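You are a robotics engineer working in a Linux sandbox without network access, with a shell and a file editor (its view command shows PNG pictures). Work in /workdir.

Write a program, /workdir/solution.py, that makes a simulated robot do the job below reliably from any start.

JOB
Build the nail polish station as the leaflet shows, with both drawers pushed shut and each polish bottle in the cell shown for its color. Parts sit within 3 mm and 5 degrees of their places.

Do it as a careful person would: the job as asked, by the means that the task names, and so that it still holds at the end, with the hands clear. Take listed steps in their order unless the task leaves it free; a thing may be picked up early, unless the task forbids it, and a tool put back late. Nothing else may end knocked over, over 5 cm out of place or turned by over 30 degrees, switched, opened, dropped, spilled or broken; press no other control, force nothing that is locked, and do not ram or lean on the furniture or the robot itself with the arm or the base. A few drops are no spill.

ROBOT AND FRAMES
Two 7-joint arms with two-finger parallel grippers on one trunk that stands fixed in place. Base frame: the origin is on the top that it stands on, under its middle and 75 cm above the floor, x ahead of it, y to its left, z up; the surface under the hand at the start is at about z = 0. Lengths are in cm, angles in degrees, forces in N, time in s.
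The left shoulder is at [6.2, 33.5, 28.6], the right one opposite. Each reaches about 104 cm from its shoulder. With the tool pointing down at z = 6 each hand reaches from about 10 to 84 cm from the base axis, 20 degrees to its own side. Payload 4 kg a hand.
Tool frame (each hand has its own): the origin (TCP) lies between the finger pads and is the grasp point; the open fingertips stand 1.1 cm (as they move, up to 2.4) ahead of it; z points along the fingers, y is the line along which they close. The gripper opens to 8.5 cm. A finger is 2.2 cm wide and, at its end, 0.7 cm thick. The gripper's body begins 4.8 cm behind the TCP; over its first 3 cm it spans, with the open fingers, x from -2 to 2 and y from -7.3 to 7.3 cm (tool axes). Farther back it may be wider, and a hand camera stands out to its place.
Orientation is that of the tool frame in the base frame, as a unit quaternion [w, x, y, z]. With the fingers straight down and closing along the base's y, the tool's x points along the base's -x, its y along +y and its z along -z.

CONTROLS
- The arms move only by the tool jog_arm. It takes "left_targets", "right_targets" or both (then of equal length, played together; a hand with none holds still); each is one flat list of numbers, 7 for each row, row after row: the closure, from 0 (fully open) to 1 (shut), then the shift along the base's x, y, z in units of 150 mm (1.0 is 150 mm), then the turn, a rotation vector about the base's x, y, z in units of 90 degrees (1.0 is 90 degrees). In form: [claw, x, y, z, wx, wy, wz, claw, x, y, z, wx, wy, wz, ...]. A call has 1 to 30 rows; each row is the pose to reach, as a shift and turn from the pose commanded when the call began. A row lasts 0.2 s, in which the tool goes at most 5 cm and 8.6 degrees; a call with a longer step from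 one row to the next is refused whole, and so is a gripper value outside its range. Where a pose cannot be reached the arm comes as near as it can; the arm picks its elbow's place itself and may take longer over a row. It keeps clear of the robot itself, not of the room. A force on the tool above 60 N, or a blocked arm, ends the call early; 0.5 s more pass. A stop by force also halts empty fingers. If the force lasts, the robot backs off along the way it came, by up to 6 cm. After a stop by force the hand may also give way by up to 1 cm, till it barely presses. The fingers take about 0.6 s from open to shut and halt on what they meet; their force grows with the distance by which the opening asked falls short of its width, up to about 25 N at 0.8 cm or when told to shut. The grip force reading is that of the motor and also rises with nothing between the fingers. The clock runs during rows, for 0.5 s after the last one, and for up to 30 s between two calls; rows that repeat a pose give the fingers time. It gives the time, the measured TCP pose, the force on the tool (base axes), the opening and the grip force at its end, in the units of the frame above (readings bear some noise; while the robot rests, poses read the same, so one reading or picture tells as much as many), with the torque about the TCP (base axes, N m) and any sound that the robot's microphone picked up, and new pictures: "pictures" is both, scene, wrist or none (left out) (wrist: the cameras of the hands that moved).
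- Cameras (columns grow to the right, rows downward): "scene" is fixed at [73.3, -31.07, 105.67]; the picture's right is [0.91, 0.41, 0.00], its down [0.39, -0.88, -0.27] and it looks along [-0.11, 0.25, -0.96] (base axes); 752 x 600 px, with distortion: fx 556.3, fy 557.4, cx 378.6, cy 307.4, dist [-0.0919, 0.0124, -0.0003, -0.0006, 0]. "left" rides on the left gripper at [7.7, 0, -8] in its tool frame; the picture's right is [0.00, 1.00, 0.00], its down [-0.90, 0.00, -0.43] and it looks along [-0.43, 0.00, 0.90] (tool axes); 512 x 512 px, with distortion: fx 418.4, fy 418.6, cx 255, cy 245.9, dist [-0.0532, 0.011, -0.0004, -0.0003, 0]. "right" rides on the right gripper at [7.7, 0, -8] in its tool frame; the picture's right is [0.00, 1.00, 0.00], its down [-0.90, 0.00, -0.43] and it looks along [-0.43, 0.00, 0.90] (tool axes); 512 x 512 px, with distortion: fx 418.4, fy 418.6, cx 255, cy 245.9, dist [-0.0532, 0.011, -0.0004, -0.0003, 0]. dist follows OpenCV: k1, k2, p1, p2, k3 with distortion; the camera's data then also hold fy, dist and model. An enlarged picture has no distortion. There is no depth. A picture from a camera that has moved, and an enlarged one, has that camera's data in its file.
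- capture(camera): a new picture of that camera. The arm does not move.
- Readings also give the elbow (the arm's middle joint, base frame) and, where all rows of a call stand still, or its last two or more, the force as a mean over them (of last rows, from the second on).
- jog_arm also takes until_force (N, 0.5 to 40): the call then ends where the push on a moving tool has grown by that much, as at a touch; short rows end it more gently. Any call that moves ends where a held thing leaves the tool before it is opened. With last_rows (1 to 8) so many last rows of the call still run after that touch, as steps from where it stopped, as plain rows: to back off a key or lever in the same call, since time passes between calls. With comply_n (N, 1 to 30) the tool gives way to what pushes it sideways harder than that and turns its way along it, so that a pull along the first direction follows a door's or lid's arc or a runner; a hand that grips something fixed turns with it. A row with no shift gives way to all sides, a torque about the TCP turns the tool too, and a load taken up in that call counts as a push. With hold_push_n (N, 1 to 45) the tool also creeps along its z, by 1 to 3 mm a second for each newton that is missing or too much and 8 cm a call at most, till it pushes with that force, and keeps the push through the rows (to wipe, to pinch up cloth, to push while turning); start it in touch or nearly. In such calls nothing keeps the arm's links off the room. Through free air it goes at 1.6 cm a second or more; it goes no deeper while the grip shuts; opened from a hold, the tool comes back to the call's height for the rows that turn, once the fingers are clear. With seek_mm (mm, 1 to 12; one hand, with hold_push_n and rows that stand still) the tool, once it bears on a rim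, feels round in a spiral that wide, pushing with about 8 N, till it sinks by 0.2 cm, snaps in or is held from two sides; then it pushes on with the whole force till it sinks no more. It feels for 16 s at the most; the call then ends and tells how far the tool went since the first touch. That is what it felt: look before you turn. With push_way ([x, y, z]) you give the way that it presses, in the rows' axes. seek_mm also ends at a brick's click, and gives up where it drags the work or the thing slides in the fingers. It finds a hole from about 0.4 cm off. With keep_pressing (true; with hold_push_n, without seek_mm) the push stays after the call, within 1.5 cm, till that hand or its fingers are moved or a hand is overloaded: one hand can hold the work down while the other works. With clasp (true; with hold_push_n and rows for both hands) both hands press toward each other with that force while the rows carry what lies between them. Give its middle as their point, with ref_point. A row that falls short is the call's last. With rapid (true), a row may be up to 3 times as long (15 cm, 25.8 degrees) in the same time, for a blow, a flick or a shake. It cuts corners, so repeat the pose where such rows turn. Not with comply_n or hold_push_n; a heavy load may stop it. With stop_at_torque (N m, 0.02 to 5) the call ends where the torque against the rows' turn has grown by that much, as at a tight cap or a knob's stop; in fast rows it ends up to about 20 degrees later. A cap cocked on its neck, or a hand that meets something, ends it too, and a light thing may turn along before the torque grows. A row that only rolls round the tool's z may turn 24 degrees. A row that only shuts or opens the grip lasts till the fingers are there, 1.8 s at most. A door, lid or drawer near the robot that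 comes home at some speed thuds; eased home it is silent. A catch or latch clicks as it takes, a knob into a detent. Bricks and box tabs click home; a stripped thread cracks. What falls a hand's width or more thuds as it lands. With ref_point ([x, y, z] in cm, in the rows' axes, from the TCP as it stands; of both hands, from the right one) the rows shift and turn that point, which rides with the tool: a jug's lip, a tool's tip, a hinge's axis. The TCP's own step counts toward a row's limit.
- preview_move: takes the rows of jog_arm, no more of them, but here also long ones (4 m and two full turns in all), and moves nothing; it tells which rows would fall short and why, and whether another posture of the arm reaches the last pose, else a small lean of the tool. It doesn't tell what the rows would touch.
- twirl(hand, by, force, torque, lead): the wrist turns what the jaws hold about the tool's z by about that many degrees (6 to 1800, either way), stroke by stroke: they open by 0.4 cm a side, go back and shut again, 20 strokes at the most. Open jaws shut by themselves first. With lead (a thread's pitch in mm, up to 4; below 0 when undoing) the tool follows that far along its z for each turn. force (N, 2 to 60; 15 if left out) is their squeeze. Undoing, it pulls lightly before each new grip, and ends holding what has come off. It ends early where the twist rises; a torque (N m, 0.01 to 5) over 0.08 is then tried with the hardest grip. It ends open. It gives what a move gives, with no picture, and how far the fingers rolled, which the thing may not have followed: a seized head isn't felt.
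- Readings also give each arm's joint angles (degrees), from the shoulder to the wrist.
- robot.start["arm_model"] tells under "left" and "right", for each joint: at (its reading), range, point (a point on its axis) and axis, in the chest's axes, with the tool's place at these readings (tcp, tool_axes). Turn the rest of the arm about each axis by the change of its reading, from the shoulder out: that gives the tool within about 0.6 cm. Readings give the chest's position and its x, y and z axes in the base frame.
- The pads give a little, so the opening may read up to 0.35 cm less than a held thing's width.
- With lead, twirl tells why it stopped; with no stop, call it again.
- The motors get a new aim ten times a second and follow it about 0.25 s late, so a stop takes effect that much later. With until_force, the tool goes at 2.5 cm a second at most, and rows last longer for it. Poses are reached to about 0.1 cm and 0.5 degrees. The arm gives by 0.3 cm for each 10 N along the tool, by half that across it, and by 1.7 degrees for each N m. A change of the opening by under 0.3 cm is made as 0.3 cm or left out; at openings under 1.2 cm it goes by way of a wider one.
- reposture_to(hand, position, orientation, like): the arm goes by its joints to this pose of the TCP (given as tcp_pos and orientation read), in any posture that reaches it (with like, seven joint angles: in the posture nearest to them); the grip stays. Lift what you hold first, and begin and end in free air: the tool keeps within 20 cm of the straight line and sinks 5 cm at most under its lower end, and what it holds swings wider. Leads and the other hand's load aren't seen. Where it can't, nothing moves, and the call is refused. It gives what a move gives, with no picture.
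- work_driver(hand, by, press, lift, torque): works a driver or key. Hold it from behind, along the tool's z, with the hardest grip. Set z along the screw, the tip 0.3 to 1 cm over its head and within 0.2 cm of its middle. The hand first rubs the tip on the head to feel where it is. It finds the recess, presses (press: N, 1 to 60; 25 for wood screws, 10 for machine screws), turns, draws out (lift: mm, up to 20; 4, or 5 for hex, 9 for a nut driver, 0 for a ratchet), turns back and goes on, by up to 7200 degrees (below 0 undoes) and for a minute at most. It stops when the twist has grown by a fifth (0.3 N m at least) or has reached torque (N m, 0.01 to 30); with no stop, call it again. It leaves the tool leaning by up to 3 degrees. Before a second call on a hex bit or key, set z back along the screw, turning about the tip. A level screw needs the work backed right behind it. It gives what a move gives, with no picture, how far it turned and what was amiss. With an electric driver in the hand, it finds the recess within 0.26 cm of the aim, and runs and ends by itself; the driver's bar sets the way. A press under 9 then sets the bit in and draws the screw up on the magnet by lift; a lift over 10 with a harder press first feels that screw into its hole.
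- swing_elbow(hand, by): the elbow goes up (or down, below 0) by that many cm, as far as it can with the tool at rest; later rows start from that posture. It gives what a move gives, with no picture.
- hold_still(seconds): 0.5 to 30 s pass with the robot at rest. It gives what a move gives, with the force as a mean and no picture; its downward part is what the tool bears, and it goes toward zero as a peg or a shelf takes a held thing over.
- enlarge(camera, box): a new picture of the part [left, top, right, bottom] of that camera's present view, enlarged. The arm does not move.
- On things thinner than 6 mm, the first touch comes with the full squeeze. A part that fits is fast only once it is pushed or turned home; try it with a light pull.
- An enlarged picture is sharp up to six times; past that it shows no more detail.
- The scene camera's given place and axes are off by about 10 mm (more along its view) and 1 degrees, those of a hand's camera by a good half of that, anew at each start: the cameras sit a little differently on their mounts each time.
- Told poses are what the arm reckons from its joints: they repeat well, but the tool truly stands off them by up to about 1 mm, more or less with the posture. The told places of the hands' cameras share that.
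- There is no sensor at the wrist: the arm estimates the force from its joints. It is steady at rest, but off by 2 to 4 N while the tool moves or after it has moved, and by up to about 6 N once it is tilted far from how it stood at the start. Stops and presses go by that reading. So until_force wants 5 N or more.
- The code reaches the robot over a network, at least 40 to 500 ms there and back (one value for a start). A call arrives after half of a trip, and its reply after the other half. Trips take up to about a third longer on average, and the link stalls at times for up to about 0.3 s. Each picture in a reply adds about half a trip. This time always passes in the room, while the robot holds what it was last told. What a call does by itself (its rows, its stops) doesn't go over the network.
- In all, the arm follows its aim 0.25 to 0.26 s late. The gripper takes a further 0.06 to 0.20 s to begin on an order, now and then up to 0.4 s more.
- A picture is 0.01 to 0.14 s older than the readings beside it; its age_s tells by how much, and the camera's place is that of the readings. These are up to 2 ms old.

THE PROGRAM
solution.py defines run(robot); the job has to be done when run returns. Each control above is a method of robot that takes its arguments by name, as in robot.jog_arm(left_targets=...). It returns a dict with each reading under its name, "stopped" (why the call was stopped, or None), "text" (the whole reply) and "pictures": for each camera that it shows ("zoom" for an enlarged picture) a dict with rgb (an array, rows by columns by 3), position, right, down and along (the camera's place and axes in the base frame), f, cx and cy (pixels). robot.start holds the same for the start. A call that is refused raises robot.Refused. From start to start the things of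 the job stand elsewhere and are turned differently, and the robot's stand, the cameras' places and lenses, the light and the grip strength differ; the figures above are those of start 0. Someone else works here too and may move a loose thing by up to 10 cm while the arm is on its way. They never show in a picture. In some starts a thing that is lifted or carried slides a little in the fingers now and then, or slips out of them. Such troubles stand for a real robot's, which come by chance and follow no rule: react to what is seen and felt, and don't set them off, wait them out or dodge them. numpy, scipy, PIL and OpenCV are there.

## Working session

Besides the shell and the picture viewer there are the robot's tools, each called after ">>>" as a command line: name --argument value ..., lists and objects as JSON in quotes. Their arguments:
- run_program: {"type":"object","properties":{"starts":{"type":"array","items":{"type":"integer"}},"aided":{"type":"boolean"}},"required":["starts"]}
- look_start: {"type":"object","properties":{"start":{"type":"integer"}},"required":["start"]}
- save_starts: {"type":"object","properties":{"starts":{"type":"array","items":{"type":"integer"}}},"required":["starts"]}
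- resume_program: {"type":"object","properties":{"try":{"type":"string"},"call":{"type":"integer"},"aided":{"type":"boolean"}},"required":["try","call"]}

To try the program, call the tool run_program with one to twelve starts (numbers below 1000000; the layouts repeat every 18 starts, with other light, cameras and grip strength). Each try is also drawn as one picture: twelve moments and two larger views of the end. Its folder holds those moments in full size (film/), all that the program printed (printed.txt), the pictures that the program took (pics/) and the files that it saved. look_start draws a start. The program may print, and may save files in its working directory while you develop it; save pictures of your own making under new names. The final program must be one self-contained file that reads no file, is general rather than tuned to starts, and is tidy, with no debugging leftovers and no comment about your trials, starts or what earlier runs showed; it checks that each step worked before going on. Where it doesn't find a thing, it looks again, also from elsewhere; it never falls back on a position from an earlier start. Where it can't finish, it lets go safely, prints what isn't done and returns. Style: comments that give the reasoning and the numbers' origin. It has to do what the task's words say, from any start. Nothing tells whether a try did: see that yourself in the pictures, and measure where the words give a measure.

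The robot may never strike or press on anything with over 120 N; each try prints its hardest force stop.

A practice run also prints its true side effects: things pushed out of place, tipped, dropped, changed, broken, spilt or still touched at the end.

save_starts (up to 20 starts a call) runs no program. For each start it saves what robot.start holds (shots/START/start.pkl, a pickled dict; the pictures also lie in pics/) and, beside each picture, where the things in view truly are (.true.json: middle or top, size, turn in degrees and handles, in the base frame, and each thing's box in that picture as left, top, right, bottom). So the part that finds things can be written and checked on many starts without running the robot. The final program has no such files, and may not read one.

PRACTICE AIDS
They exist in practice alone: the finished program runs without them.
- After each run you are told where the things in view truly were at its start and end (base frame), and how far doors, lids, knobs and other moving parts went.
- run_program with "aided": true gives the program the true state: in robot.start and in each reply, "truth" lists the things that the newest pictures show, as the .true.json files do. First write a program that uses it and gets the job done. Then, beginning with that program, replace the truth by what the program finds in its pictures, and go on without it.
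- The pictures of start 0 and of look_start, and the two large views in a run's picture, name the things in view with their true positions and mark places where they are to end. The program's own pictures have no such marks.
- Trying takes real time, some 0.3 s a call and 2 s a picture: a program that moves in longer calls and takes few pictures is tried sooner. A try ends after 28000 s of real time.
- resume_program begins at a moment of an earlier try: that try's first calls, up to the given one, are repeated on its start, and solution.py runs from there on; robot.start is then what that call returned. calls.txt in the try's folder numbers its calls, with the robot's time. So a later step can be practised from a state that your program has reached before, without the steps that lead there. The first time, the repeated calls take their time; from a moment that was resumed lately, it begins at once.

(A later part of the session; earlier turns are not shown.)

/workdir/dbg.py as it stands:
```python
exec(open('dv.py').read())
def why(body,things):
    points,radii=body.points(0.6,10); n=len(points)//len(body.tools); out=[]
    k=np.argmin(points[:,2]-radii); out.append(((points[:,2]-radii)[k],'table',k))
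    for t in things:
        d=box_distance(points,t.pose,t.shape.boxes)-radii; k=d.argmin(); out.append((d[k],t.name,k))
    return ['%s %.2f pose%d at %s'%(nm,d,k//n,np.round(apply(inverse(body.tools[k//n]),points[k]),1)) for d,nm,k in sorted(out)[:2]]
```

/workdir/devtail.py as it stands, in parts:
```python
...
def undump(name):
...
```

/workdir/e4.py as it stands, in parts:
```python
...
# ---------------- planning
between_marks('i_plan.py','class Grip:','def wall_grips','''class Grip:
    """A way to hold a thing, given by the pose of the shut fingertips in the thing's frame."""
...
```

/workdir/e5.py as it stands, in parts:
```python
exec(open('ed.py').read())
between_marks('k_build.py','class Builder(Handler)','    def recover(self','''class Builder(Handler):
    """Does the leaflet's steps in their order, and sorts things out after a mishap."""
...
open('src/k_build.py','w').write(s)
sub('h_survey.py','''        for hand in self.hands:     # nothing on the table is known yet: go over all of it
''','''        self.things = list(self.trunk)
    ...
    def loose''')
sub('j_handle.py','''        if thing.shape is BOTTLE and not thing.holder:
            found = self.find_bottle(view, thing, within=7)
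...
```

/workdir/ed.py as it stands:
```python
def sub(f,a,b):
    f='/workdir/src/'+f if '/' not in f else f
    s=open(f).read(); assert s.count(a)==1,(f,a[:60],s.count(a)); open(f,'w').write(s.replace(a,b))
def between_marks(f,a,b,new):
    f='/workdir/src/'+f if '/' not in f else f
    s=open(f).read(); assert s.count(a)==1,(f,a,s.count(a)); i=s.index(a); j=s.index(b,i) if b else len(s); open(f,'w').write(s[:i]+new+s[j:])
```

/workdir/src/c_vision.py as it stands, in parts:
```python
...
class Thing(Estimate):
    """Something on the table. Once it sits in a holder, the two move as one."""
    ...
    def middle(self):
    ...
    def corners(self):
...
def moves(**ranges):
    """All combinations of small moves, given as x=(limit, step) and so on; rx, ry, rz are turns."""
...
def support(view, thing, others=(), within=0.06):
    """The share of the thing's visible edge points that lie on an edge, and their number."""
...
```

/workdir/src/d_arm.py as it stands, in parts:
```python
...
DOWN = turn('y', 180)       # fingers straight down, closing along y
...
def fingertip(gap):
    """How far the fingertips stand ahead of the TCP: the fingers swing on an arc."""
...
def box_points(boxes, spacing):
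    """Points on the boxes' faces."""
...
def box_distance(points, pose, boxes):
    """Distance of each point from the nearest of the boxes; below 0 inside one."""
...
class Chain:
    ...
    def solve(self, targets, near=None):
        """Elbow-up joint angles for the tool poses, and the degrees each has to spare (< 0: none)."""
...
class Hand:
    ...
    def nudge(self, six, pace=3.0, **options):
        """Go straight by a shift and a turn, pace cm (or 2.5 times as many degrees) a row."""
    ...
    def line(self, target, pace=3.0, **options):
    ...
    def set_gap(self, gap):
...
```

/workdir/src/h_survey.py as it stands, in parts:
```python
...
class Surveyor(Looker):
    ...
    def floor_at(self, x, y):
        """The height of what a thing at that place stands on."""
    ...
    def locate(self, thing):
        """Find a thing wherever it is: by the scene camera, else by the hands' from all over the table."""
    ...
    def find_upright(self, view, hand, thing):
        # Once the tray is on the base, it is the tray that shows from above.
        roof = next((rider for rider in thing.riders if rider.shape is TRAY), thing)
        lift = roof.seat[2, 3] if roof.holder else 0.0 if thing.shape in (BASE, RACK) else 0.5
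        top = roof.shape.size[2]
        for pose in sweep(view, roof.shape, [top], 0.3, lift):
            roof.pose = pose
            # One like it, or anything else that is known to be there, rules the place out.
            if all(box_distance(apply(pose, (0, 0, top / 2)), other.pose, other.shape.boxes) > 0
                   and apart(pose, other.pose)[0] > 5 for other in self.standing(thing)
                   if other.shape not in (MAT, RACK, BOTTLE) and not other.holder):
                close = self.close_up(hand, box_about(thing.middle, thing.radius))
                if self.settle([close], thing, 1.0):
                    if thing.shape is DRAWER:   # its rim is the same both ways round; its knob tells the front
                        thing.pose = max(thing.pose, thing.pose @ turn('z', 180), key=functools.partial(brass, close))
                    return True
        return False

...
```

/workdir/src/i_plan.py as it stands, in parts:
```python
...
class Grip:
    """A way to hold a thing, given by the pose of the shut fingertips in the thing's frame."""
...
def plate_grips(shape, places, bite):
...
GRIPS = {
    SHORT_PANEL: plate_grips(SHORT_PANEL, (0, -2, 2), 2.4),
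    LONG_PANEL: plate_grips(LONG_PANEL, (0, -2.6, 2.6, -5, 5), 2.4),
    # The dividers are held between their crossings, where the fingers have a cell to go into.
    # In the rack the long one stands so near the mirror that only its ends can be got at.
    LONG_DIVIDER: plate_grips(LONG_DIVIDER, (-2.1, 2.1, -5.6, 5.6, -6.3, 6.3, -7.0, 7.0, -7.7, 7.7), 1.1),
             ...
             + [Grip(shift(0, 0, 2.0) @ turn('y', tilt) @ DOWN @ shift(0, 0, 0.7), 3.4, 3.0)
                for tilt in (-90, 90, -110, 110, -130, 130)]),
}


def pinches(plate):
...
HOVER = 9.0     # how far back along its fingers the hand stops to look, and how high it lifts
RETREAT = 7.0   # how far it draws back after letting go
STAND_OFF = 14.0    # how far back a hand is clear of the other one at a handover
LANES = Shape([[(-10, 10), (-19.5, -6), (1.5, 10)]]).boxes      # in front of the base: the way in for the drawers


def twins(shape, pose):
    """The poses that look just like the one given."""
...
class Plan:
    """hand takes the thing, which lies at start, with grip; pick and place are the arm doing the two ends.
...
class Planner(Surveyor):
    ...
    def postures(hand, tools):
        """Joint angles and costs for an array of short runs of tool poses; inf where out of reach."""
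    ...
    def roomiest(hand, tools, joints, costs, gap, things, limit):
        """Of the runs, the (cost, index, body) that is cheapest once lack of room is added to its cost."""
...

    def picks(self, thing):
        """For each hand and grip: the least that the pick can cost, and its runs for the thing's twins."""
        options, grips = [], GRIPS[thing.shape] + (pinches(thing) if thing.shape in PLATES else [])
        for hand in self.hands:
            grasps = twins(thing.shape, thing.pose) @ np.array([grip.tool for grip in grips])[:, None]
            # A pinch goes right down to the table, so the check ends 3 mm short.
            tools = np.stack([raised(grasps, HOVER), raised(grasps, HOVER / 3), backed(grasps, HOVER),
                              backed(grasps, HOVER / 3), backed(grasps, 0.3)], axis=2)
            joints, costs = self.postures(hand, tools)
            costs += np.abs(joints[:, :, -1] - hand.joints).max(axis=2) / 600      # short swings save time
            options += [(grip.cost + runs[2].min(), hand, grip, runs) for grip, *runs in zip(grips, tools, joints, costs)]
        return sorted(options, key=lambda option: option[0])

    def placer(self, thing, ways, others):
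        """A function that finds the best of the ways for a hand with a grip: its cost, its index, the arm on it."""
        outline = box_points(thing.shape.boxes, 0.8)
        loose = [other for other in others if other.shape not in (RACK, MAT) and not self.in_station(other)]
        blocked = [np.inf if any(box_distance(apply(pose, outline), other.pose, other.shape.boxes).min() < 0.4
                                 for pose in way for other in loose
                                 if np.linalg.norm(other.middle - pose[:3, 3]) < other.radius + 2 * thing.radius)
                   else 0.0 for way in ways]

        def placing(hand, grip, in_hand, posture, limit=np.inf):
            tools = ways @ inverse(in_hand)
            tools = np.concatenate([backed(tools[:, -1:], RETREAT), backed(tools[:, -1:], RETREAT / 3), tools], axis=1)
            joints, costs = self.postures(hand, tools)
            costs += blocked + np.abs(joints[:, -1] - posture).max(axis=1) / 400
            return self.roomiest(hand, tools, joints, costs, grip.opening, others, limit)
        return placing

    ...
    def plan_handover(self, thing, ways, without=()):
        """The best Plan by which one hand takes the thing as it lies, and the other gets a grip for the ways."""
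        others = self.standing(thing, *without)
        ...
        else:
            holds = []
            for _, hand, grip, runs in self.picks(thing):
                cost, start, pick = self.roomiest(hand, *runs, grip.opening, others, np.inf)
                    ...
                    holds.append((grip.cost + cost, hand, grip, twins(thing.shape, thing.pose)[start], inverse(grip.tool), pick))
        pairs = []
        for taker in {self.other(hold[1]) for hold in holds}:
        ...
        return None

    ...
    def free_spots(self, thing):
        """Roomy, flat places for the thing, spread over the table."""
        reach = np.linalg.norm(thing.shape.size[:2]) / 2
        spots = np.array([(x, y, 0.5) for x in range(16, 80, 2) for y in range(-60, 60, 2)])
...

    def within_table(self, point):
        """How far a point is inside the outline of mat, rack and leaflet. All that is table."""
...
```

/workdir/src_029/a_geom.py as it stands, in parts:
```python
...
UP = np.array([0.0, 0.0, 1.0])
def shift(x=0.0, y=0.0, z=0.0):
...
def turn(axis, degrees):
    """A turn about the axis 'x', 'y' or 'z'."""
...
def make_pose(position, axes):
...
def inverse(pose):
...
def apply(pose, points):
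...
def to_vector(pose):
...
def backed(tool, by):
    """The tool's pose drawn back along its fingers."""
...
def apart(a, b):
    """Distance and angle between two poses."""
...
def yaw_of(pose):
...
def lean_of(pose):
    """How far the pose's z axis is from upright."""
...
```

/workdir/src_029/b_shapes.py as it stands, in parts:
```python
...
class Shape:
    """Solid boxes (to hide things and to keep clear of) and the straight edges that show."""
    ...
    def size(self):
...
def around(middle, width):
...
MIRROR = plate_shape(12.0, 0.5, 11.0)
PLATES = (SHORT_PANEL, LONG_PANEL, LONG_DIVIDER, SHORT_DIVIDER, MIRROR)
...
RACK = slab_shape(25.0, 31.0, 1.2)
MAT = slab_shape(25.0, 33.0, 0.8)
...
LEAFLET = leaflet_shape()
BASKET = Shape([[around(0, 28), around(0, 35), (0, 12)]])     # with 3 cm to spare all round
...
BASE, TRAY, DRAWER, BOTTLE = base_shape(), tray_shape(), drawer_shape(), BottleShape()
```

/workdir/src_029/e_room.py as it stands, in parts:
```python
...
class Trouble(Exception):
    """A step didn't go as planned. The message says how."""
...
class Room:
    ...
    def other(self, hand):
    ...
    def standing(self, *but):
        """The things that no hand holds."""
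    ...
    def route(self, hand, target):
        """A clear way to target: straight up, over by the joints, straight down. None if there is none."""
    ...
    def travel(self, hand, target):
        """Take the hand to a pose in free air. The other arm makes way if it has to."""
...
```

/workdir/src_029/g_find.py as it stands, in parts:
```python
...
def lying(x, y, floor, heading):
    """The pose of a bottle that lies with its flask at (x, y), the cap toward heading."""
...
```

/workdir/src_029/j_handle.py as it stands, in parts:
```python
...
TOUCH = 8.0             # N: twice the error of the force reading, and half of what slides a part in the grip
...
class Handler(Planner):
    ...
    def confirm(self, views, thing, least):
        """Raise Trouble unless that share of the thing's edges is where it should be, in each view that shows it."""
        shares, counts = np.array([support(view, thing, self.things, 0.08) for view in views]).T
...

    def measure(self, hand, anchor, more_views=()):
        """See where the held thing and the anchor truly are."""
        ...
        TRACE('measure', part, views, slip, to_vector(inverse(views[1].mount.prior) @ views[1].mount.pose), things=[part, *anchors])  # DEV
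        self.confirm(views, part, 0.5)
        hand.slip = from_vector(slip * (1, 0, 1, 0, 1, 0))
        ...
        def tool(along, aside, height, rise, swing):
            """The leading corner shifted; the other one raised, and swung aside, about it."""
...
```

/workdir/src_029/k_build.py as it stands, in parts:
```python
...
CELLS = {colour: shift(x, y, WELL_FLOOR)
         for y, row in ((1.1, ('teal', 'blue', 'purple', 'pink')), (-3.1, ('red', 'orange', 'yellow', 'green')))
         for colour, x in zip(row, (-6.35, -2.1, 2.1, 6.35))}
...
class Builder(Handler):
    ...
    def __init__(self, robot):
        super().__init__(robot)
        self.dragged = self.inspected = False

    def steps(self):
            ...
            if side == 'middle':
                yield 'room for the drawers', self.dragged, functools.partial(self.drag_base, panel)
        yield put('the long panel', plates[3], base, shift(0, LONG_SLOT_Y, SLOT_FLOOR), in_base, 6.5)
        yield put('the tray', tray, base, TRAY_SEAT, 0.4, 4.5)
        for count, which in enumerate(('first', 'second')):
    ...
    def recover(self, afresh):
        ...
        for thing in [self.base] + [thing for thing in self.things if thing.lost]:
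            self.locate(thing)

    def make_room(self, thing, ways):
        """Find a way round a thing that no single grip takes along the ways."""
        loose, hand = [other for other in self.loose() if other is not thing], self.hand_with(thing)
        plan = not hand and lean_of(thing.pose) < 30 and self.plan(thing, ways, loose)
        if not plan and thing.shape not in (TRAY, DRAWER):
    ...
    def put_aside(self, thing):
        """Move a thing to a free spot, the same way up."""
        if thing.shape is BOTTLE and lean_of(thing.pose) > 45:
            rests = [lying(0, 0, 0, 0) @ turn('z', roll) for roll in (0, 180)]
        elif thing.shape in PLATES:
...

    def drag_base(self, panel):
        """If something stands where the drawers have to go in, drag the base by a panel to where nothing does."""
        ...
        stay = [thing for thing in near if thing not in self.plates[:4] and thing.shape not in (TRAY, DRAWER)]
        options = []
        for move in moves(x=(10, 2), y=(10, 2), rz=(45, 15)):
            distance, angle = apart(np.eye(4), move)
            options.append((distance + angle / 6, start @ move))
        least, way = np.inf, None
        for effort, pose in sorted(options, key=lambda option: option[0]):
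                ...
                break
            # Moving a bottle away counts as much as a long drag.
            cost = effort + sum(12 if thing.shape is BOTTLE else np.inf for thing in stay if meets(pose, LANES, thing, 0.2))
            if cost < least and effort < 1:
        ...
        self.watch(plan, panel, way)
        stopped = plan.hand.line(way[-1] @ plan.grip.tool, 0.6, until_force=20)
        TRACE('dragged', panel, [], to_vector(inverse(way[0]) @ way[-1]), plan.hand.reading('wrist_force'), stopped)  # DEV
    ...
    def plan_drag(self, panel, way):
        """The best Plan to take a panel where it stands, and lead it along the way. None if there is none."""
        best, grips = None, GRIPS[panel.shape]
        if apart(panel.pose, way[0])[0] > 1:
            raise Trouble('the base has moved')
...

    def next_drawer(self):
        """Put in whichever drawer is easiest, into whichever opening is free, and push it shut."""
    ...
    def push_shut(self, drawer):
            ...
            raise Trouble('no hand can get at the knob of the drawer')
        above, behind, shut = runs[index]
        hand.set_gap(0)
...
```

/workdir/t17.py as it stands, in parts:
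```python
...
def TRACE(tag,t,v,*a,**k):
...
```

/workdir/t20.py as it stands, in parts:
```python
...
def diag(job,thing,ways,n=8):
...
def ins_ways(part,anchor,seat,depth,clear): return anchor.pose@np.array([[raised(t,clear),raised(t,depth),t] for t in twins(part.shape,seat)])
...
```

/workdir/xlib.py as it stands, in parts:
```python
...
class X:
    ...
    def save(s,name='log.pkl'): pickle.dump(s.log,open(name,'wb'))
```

View /workdir/v/a.jpg

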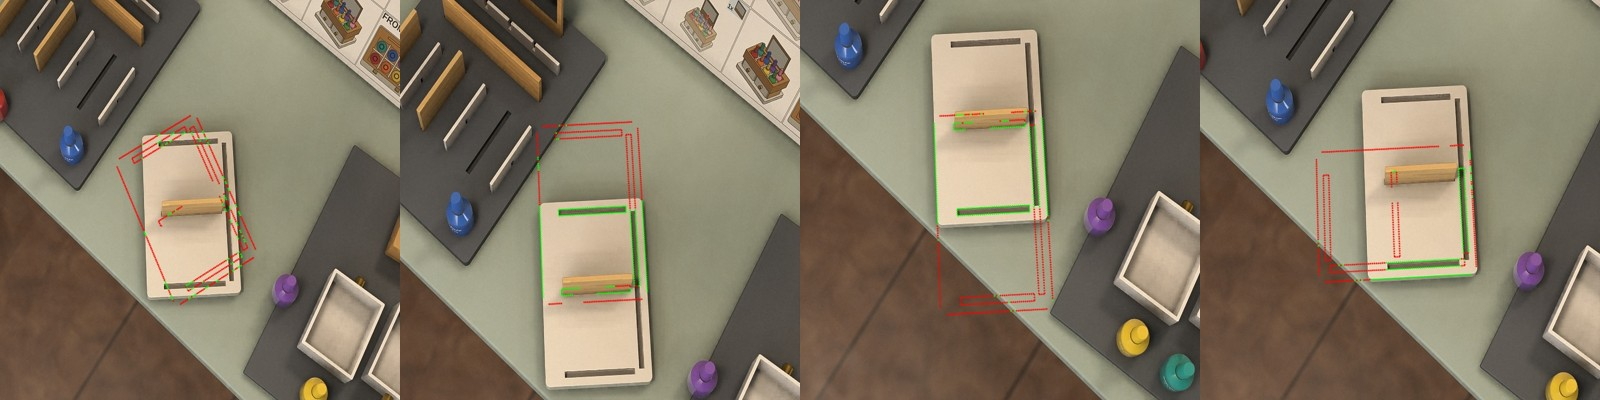

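```bash
cd /workdir && python - <<'E'
exec(open('ed.py').read())
sub('h_survey.py',"if other.shape not in (MAT, RACK, BOTTLE) and not other.holder):","if other.shape not in (MAT, RACK, BOTTLE, *PLATES) and not other.holder):")
sub('k_build.py','''        for move in moves(x=(10, 2), y=(10, 2), rz=(45, 15)):
            distance, angle = apart(np.eye(4), move)
            options.append((distance + angle / 6, start @ move))
''','''        for move in moves(x=(12, 2), y=(12, 2), rz=(30, 10)):
            distance, angle = apart(np.eye(4), move)
            # The pads are too narrow to turn the base on the spot, but it turns readily while it slides.
            if angle <= 3 * distance:
                options.append((distance + angle / 5, start @ move))
''')
sub('k_build.py','''            # Moving a bottle away counts as much as a long drag.
            cost = effort + sum(12 if''','''            # Moving a bottle away counts as much as a short drag.
            cost = effort + sum(3 if''')
sub('k_build.py',"0.6, until_force=20)","0.6, until_force=25)     # it slides at 10 to 20 N")
sub('k_build.py','''        best, grips = None, GRIPS[panel.shape]
''','''        # Held right down at the base, the panel isn't levered out of its slot.
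        best, grips = None, plate_grips(panel.shape, (0, -1.5, 1.5), 3.7)
''')
E
grep "CK" runs/029_start14/trace.txt | tail -11 | head -2; cat > t21.py <<'E'
exec(open('t20.py').read().split("if __name__")[0])
job,_=undump(sys.argv[1]); t=job.bottles['purple']; ways=ins_ways(t,job.tray,CELLS['purple'],3,8.5)
print(to_vector(t.pose),lean_of(t.pose),to_vector(job.base.pose)); diag(job,t,ways,5)
E
python t21.py $(ls -t runs/029_start14/ck_*.pkl | head -1); cp $(ls runs/029_start14/tr/*trouble.jpg | tail -1) v/a.jpg
```

```text
430 c515 t1019 CK  the blue bottle
432 c516 t1019 CK  trouble
[63.22 10.03 1.68 55.63 77.55 -55.11] 90.51198222054627 [52.21 -0.64 -0.09 -0.38 0.04 21.96]
left [1.47 0 1.46 0 -70 0] 10 1.9 table -0.40 pose4 at [-1.1 -3.2 2.1] place inf
left [1.47 0 1.46 0 -70 0] 11 0.5 tray -0.42 pose4 at [-0.3 6.4 -3.4] place inf
left [1.57 0 2 -0 -90 -0] 11 1.8 tray -0.54 pose4 at [2 6.3 -3.4] place inf
left [-1.57 0 2 0 90 0] 23 2.0 tray -0.54 pose4 at [-2 -6.4 -3.4] place inf
left [1.9 0 5.7 -0 -90 -0] 12 0.1 tray -0.79 pose4 at [-2 5.1 -5.3] place inf
```

View /workdir/v/a.jpg

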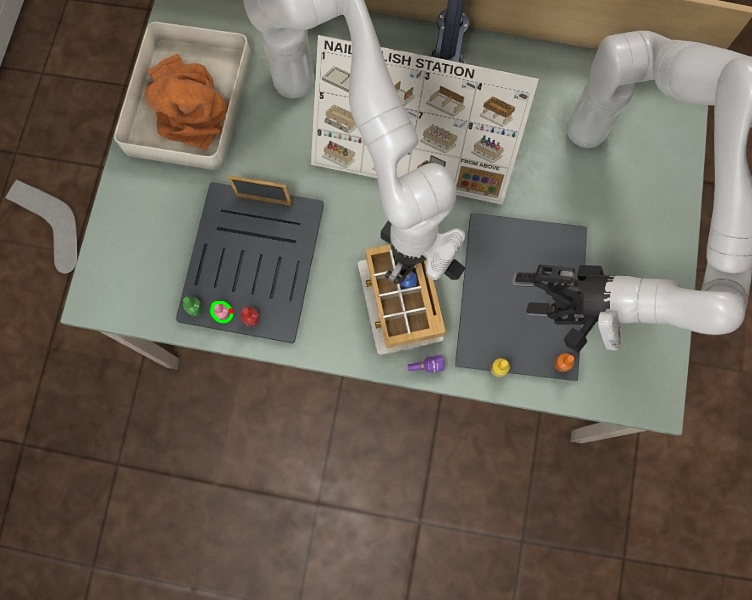

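```bash
cd /workdir && for s in 17 12; do echo == $s; grep -B3 "trouble  the .* is not where" runs/029_start$s/trace.txt | grep -v " CK \|trouble\|^--" | cut -c1-170; done; python - <<'E'
from PIL import Image
import glob,re
ims=[]
for s,ks in ((17,(0,3)),(12,(0,))):
    L=open(f'/workdir/runs/029_start{s}/trace.txt').read().split('\n'); idx=[i for i,l in enumerate(L) if 'is not where' in l]
    for k in ks:
        i=idx[k]
        while ' measure ' not in L[i] and ' verify ' not in L[i]: i-=1
        ims.append(Image.open(glob.glob(f'/workdir/runs/029_start{s}/tr/%03d_*.jpg'%int(L[i].split()[0]))[0]))
o=Image.new('RGB',(1024,1536)); [o.paste(i,(0,512*k)) for k,i in enumerate(ims)]; o.save('/workdir/v/a.jpg',quality=90)
E
```

```text
== 17
296 c402 t771 lower short divider 0 0.03 [-0.1 -0.8 4.2] None
297 c404 t771 measure short divider [0.03 0 0.17 0 0.21 0] [-0.01 -0.05 0.09 0.03 0.01 -0.03]
298 c404 t771 confirm short divider [1 1] [4 9]
315 c425 t814 lower short divider 0 0.07 [-1.8 -0.8 7.1] None
316 c427 t814 measure short divider [0.02 0 0.16 0 0.3 -0] [-0.02 -0 0.07 0.02 0.01 -0.06]
317 c427 t814 confirm short divider [1 1] [4 7]
334 c448 t858 lower short divider 0 0.03 [-0.4 -1.3 6.3] None
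335 c450 t858 measure short divider [-0.03 -0 0.02 0 3.79 -0.01] [-0.02 0.02 0.06 0.01 0.02 -0.05]
336 c450 t858 confirm short divider [1 1] [4 10]
400 c554 t1067 lower short divider 0 0.07 [-1.5 -0.5 7.1] None
401 c556 t1067 measure short divider [-0.02 -0 0.11 0 0.33 -0] [-0.05 -0.04 0.07 0.06 0.01 -0.04]
402 c556 t1067 confirm short divider [1 1] [4 10]
419 c583 t1121 lower short divider 0 0.09 [-1 -0.7 7.4] None
420 c585 t1121 measure short divider [-0.07 -0 0.11 0 0.26 0.01] [-0.05 -0.03 0.06 0.06 0.02 -0.02]
421 c585 t1121 confirm short divider [1 1] [6 10]
438 c612 t1177 lower short divider 0 0.05 [-1.9 -1.1 5.8] None
439 c614 t1177 measure short divider [-0.06 -0 0.11 0 0.35 -0] [-0.03 -0 0.06 -0.01 -0.01 -0]
440 c614 t1177 confirm short divider [1 1] [6 10]
== 12
208 c245 t501 measure drawer [0.07 0.01 -0.13 0.13 0.1 0.1] [-0.06 -0.04 0.17 -0.01 0.04 -0.07]
209 c245 t501 confirm drawer [0.83 0.89] [109 224]
210 c245 t501 confirm base [0.54 0.87] [106 826]
214 c259 t541 measure drawer [0.07 0.02 -0.12 0.14 0.14 0.09] [-0.06 -0.06 0.17 -0.04 0.02 -0.07]
215 c259 t541 confirm drawer [0.79 0.89] [109 223]
216 c259 t541 confirm base [0.54 0.86] [108 824]
220 c273 t580 measure drawer [0.05 0.01 -0.08 0.03 2.85 0.01] [-0.05 -0.03 0.04 -0.05 0.05 -0.05]
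221 c273 t580 confirm drawer [0.76 0.92] [108 241]
222 c273 t580 confirm base [0.51 0.88] [105 820]
```

View /workdir/v/a.jpg

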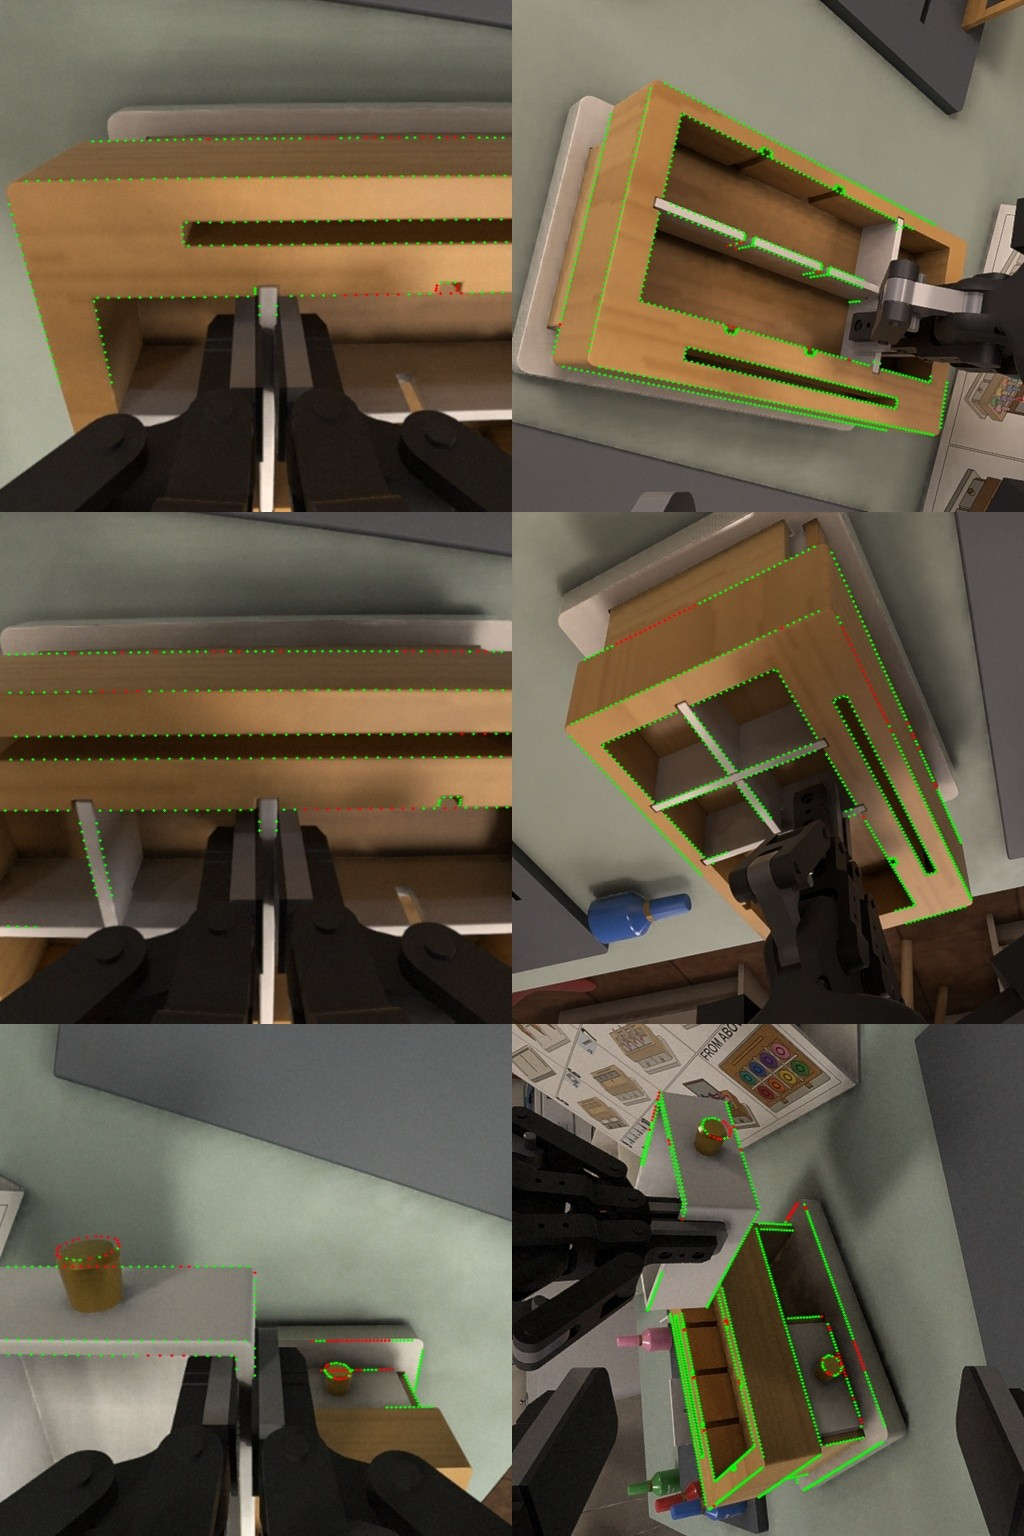

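```bash
cd /workdir && python - <<'E'
import glob,re,numpy as np,collections
D=collections.defaultdict(list)
for f in glob.glob('runs/029_*/trace.txt'):
    if 'start16' in f or 'start15' in f: continue
    last=None
    for l in open(f):
        w=l.split()
        if w[3] in('measure','verify'): last=w[3]
        if w[3]=='confirm':
            a,b=[np.array(x.split(),float) for x in re.findall(r'\[([^\]]*)\]',l)]
            nm=' '.join(l.split('[')[0].split()[4:]); nm='bottle' if 'bottle' in nm else nm
            D[last,nm].append((a@b/max(b.sum(),1),a[b>=30].min() if (b>=30).any() else 1,b.sum()))
for k,v in sorted(D.items()):
    v=np.array(v); print(k,len(v),'pooled',np.sort(v[:,0])[:3].round(2),'min',np.sort(v[:,1])[:3],'count',np.sort(v[:,2])[:2])
E
```

```text
('measure', 'base') 171 pooled [0.69 0.75 0.78] min [0.51 0.54 0.54] count [126. 138.]
('measure', 'bottle') 85 pooled [0.81 0.82 0.82] min [0.61 0.72 0.72] count [53. 54.]
('measure', 'drawer') 51 pooled [0.62 0.69 0.76] min [0.64 0.67 0.71] count [133. 137.]
('measure', 'long divider') 18 pooled [0.95 0.95 0.96] min [0.85 0.87 0.9 ] count [207. 276.]
('measure', 'long panel') 24 pooled [0.78 0.93 0.95] min [0.7  0.9  0.92] count [186. 193.]
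('measure', 'mirror') 12 pooled [0.89 0.9  0.95] min [0.75 0.82 0.91] count [217. 227.]
('measure', 'short divider') 72 pooled [0.86 0.9  0.91] min [0.81 0.83 0.87] count [11. 13.]
('measure', 'short panel') 76 pooled [0.79 0.85 0.86] min [0.68 0.75 0.82] count [120. 122.]
('measure', 'tray') 193 pooled [0.89 0.89 0.9 ] min [0.79 0.8  0.82] count [606. 644.]
('verify', 'base') 38 pooled [0.79 0.87 0.9 ] min [0.79 0.84 0.84] count [126. 140.]
('verify', 'bottle') 26 pooled [0.91 0.94 0.94] min [0.86 0.93 0.93] count [123. 125.]
('verify', 'long divider') 4 pooled [0.98 0.99 0.99] min [0.96 0.98 0.99] count [336. 344.]
('verify', 'long panel') 6 pooled [0.95 0.97 0.98] min [0.92 0.96 0.98] count [311. 315.]
('verify', 'mirror') 3 pooled [0.98 0.99 1.  ] min [0.96 0.97 1.  ] count [370. 371.]
('verify', 'short divider') 12 pooled [1. 1. 1.] min [1. 1. 1.] count [114. 114.]
('verify', 'short panel') 26 pooled [0.85 0.92 0.94] min [0.72 0.9  0.91] count [231. 233.]
('verify', 'tray') 51 pooled [0.9  0.91 0.93] min [0.85 0.88 0.91] count [1060. 1081.]
```

```bash
cd /workdir && python - <<'E'
exec(open('ed.py').read())
between_marks('j_handle.py','        """Raise Trouble unless that share','    def measure','''        """Raise Trouble unless that share of the thing's edges is where it should be, and nearly so in each view."""
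        shares, counts = np.array([support(view, thing, self.things, 0.08) for view in views]).T
        TRACE('confirm', thing, [], shares, counts)  # DEV
        if (shares - least) @ counts < 0 or np.any(shares[counts >= 30] < least - 0.15):
            raise Trouble(f'the {thing.name} is not where it should show in the pictures')

''')
sub('j_handle.py',"self.confirm(views, part, 0.5)","self.confirm(views, part, 0.55)")
E
cat > t21.py <<'E'
exec(open('t20.py').read().split("if __name__")[0])
job,_=undump('runs/029_start16/ck_136.pkl'); hand=job.hands[1]; t=hand.held
print(to_vector(hand.tool),[s[:3,3] for s in job.free_spots(t)],to_vector(job.other(hand).tool))
att=make_pose((0,0,0),hand.tool[:3,:3])
for spot in job.free_spots(t)[:3]:
  for spin in (0,90,180):
    above=spot@shift(0,0,t.radius+8)@turn('z',spin)@att
    print(hand.chain.solve(above)[1],bool(job.route(hand,above)),hand.chain.solve(spot@shift(0,0,3)@turn('z',spin)@att)[1])
for ck in ('029_start12/ck_328','029_start14/ck_515','029_start10/ck_331','029_start13/ck_77','029_start17/ck_315'):
    try: job,_=undump(f'runs/{ck}.pkl')
    except Exception as e: print(e); continue
    print(ck,[len(job.free_spots(t)) for t in (job.plates[0],job.plates[3],job.tray,job.drawers[0],job.bottles['red'])])
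E
python t21.py
```

```text
[46.38 1.04 12.67 158.07 86 0.3] [] [32.21 8.07 24.18 25.98 145.31 -7.01]
029_start12/ck_328 [3, 1, 0, 2, 8]
029_start14/ck_515 [6, 1, 0, 1, 8]
029_start10/ck_331 [4, 2, 0, 2, 7]
[Errno 2] No such file or directory: 'runs/029_start13/ck_77.pkl'
029_start17/ck_315 [6, 1, 0, 1, 6]
```

```bash
cd /workdir && python - <<'E'
exec(open('ed.py').read())
sub('i_plan.py','''                for tilt in (-90, 90, -110, 110, -130, 130)]),''','''                for tilt in (-90, 90, -110, 110, -130, 130)]
             # End to end, for one that lies along something tall.
             + [Grip(shift(0, 0, 3.6) @ turn('y', 90) @ turn('z', flip) @ DOWN @ shift(0, 0, 0.7), 7.2, 4.0)
                for flip in (-90, 90)]),''')
sub('i_plan.py','''the way in for the drawers
''','''the way in for the drawers
STATION = Shape([[around(0, 20), around(0, 13.7), (0, 10)], [around(0, 14.5), (-3.5, 2.5), (0, 14)]])    # with its bottles
''')
sub('i_plan.py','''    def picks(self, thing):''','''    def best_run(self, tools, gap, things, extra=0.0):
        """The hand that does one of the runs of tool poses best, that run's index, and the arm on it; or None."""
        best, limit = None, np.inf
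        for hand in self.hands:
            joints, costs = self.postures(hand, tools)
            costs += extra + np.abs(joints[:, 0] - hand.joints).max(axis=1) / 200
            limit, index, body = self.roomiest(hand, tools, joints, costs, gap, things, limit)
            best = (hand, index, body) if body else best
        return best

    def picks(self, thing):''')
sub('i_plan.py','''    def placer(self''','''    def holds(self, thing, others):
        """Each pick that has room among the others: cost, hand, grip, the twin taken, its pose in the hand, the arm."""
        for _, hand, grip, runs in self.picks(thing):
            cost, start, pick = self.roomiest(hand, *runs, grip.opening, others, np.inf)
            if pick:
                yield grip.cost + cost, hand, grip, twins(thing.shape, thing.pose)[start], inverse(grip.tool), pick

    def placer(self''')
between_marks('i_plan.py','''            holds = []
''','''        pairs = []''','''            holds = list(self.holds(thing, others))
''')
between_marks('i_plan.py','''        reach = np.linalg.norm(thing.shape.size[:2]) / 2''','''    def within_table''','''        reach = np.linalg.norm(thing.corners[:, :2] - thing.middle[:2], axis=1).max()
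        spots = np.array([(x, y, 0.5) for x in range(16, 80, 2) for y in range(-60, 60, 2)])
        rim = box_distance(spots, self.mat.pose, MAT.boxes * (1, 1, 100) - (0, 0, 40))
        spots = spots[[self.within_table(spot) > reach for spot in spots] & (np.abs(rim) > reach + 0.5)] + 2 * UP
        room = np.min([box_distance(spots, other.pose, other.shape.boxes) for other in self.standing(thing, self.mat)], axis=0) - reach
        from_base = box_distance(spots, self.base.pose, BASE.boxes) - reach
        good = (room > 3) & (from_base > 6) & (box_distance(spots, self.base.pose, LANES) > reach + 2)
        chosen = []
        for i in np.argsort(from_base / 15 - np.minimum(room, 9)):
            if (good[i] or not good.any() and room[i] > 0.5) and all(np.linalg.norm(spots[i] - spot) > 6 for spot in chosen):
                chosen.append(spots[i])
        return [shift(x, y, self.floor_at(x, y)) for x, y, _ in chosen[:8]]

''')
sub('k_build.py',"self.dragged = self.inspected = False","self.dragged = self.cleared = self.inspected = False")
sub('k_build.py','''self.drag_base, panel)
''','''self.drag_base, panel)
                yield 'room round the base', self.cleared, self.clear_round_base
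''')
sub('k_build.py','''            self.locate(thing)
        else:
            self.put_aside(thing)
''','''            self.locate(thing)
        elif thing.shape in PLATES and not any(self.holds(thing, self.standing(thing))):
            self.shove(thing)
        else:
            self.put_aside(thing)
''')
sub('k_build.py','''        """Move a thing to a free spot, the same way up."""''','''        """Move a thing to a free spot."""''')
sub('k_build.py',"rests = [lying(0, 0, 0, 0) @ turn('z', roll) for roll in (0, 180)]","rests = [np.eye(4)] + [lying(-1.6, 0, 0, 0) @ turn('z', roll) for roll in (0, 180)]")
sub('k_build.py','''    def drag_base(self, panel):''','''    def shove(self, plate):
        """Slide a fallen plate out from between its neighbours, to where the fingers have room to pinch it."""
        start, others = plate.pose, self.standing(plate)
        outline = apply(start, box_points(plate.shape.boxes, 0.8))

        def rooms(step):
            return np.array([box_distance(outline + step, other.pose, other.shape.boxes).min() for other in others])

        pushes = [backed(turn('y', lean) @ turn('z', spin) @ DOWN, fingertip(0)) for lean in (0, -15) for spin in range(0, 360, 90)]
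        for distance, quarter in itertools.product((3, 4, 5, 7, 10), range(4)):
            frame = shift(*plate.middle[:2], self.floor_at(*plate.middle[:2])) @ turn('z', yaw_of(start) + 90 * quarter)
            rear, step = apply(inverse(frame), outline)[:, 0].min(), distance * frame[:3, 0]
            # It may rub along what it leans on, but must not run into anything.
            if any(np.any(rooms(share * step) < np.minimum(rooms(0) - 0.3, 0.2)) for share in (0.25, 0.5, 0.75, 1)):
                continue
            plate.pose = shift(*step) @ start
            free = self.within_table(plate.middle) > 1.5 and any(self.holds(plate, others))
            plate.pose = start
            stages = [shift(rear - 1.8, 0, 8), shift(rear - 1.8, 0, 0.5), shift(rear - 0.9 + distance, 0, 0.5)]
            runs = np.array([[frame @ stage @ push for stage in stages] for push in pushes])
            if found := free and self.best_run(runs, 0.0, others):
                break
        else:
            raise Trouble(f'the fingers cannot get at the {plate.name}')
        hand, (above, behind, end) = found[0], runs[found[1]]
        TRACE('shove', plate, [], hand.name, distance, quarter, found[1])  # DEV
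        hand.set_gap(0)
        self.travel(hand, above)
        hand.line(behind, 1.0, until_force=TOUCH)
        # The plate may be only 4 mm thick, so the fingertips feel for the ground and go just over it.
        hand.nudge((0, 0, -0.9), 0.1, until_force=TOUCH)
        hand.nudge((0, 0, 0.15))
        hand.nudge(end[:3, 3] - behind[:3, 3], 0.5, until_force=TOUCH)
        hand.nudge(-0.1 * step + HOVER * UP, 1.5)
        plate.pose = shift(*step) @ start
        self.locate(plate)

    def clear_round_base(self):
        """Move away the bottles that the finished station would shield from the hands."""
        fixed = [thing for thing in self.things if thing.shape in (RACK, MAT, LEAFLET, BASKET, MIRROR)]
        for bottle in self.bottles.values():
            if (box_distance(bottle.middle, self.base.pose, BASE.boxes) < 12
                    and not any(self.holds(bottle, fixed + [Thing('station', STATION, self.base.pose)]))):
                self.put_aside(bottle)
        self.cleared = True

    def drag_base(self, panel):''')
between_marks('k_build.py','''        best, grips = None, plate_grips''','''    def next_drawer''','''        grips = plate_grips(panel.shape, (0, -1.5, 1.5), 3.7)
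        if apart(panel.pose, way[0])[0] > 1:
            raise Trouble('the base has moved')
        tools = np.array([[backed(way[0] @ grip.tool, HOVER), *(way @ grip.tool), backed(way[-1] @ grip.tool, RETREAT)]
                          for grip in grips])
        found = self.best_run(tools, grips[0].opening, self.standing(panel), np.array([grip.cost for grip in grips]))
        return found and Plan(found[0], grips[found[1]], panel.pose, 0, found[2], found[2], 0.0)

''')
between_marks('k_build.py','''        options = []
        for hand in self.hands:
            joints, costs = self.postures(hand, self.base.pose @ runs)''','''        above, behind, shut = runs[index]''','''        found = self.best_run(self.base.pose @ runs, 0.0, self.standing(drawer))
        if not found:
            raise Trouble('no hand can get at the knob of the drawer')
        hand, index, _ = found
''')
E
cat > t21.py <<'E'
exec(open('t20.py').read().split("if __name__")[0])
class Stop(Exception): pass
def TRACE(tag,t,v,*a,**k):
    print(tag,a)
    if tag in('shove','plan','drag'): raise Stop
job,_=undump(sorted(glob.glob('runs/029_start13/ck_*.pkl'),key=os.path.getmtime)[-1]); t=job.plates[0]
print(to_vector(t.pose),t.middle,lean_of(t.pose)); t0=time.time()
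try: job.shove(t)
except (Stop,Trouble) as e: print(repr(e),time.time()-t0)
job,_=undump('runs/029_start16/ck_136.pkl'); print(len(job.free_spots(job.hands[1].held)))
for f in sorted(glob.glob('runs/029_start*/trace.txt')+glob.glob('runs/026_start[2-8]/trace.txt')):
    l=[l for l in open(f) if 'CK  the middle panel' in l]
    if not l: continue
    job,_=undump(os.path.dirname(f)+'/ck_%s.pkl'%l[0].split()[1][1:]); t0=time.time()
    def grasp(panel,anchor,way,planner): print(to_vector(inverse(job.base.pose)@way[-1]@inverse(panel.seat)),end=' '); job.base.pose=way[-1]@inverse(panel.seat); raise Stop
    job.grasp=grasp; job.put_aside=lambda t: print('aside',t.name,end=' ')
    def TRACE(tag,t,v,*a,**k): print(tag,np.round(a,1),end=' ')
    print(f[5:-10],end=' ')
    try: job.drag_base(job.plates[0])
    except Stop: pass
    job.clear_round_base(); print('%.0fs'%(time.time()-t0))
E
python t21.py
```

```text
[51.94 -26.7 1.01 59.61 -0.24 -0.5] [51.92 -29.02 2.37] 59.614144779269594
Trouble('the fingers cannot get at the short panel') 2.271972417831421
4
029_start1 drag [2] [-0 2 0 0 0 0] 0s
029_start10 drag [3] 1s
029_start12 drag [0] 0s
029_start14 drag [8] [0 6 0 -0 -0 -10] aside purple bottle 2s
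029_start15 drag [8.3] [2 6 0 0 -0 -10] 1s
029_start16 drag [6] [-4 -0 -0 0 -0 -10] 1s
029_start17 drag [9.5] [-2 4 0 -0 0 -10] 1s
029_start9 drag [0] 0s
```

```bash
cd /workdir && cat > t21.py <<'E'
exec(open('t20.py').read().split("if __name__")[0])
job,_=undump(sorted(glob.glob('runs/029_start13/ck_*.pkl'),key=os.path.getmtime)[-1]); plate=job.plates[0]
start, others = plate.pose, job.standing(plate)
outline = apply(start, box_points(plate.shape.boxes, 0.8))
def rooms(step): return np.array([box_distance(outline + step, other.pose, other.shape.boxes).min() for other in others])
for d in (3,4,5,-3,-4):
    step=np.array([d,0,0.]); r=rooms(step); print(d,[(o.name,round(x,1)) for o,x in zip(others,r) if x<1.5])
    plate.pose=shift(*step)@start; diag(job,plate,np.array([[np.eye(4)]*3]),1); plate.pose=start
E
python t21.py; cp $(ls runs/029_start13/tr/*plate.jpg | tail -2 | head -1) v/a.jpg;  grep " plate " runs/029_start13/trace.txt
```

```text
3 [('rack', np.float64(-0.5)), ('short divider', np.float64(-0.0)), ('red bottle', np.float64(-0.0)), ('blue bottle', np.float64(1.1))]
right [3.15 0.39 2.93 120.39 -0 -0] 0 0.3 blue bottle 0.00 pose4 at [2 -5.8 -5.2] place inf
4 [('rack', np.float64(-0.5)), ('short divider', np.float64(-0.0)), ('red bottle', np.float64(-0.9)), ('blue bottle', np.float64(0.9))]
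right [-3.15 0.39 2.93 120.39 -0 -0] 0 0.3 short panel -0.07 pose4 at [-1.6 6.2 -2.5] place inf
5 [('rack', np.float64(-0.5)), ('short divider', np.float64(-0.0)), ('red bottle', np.float64(-1.1)), ('blue bottle', np.float64(0.9))]
right [0 0.39 2.93 120.39 -0 -0] 0 0.3 short panel -0.08 pose4 at [-1.6 6.2 -2.5] place inf
-3 [('rack', np.float64(-0.5)), ('long panel', np.float64(0.7)), ('short divider', np.float64(-0.1))]
right [-3.15 0.39 2.93 120.39 -0 -0] 0 0.3 short panel -0.01 pose4 at [1.6 6.2 -2.5] place inf
-4 [('rack', np.float64(-0.5)), ('long panel', np.float64(-0.3)), ('short divider', np.float64(-0.1))]
right [-3.15 0.39 2.93 120.39 -0 -0] 0 0.3 long panel -0.11 pose4 at [-1.5 -3.9 -2.3] place inf
56 c66 t160 plate short panel [52.29 -28.28 2.07 -7.99 -0.18 -3.23] [0.39 0.32 0.2]
57 c66 t160 plate short panel [51.9 -31.35 3.74 -120.41 0.57 -0.27] [0.87 0.71 0.62]
58 c66 t160 plate short panel [51.94 -26.7 1.01 59.61 -0.24 -0.5] [0.87 0.71 0.61]
```

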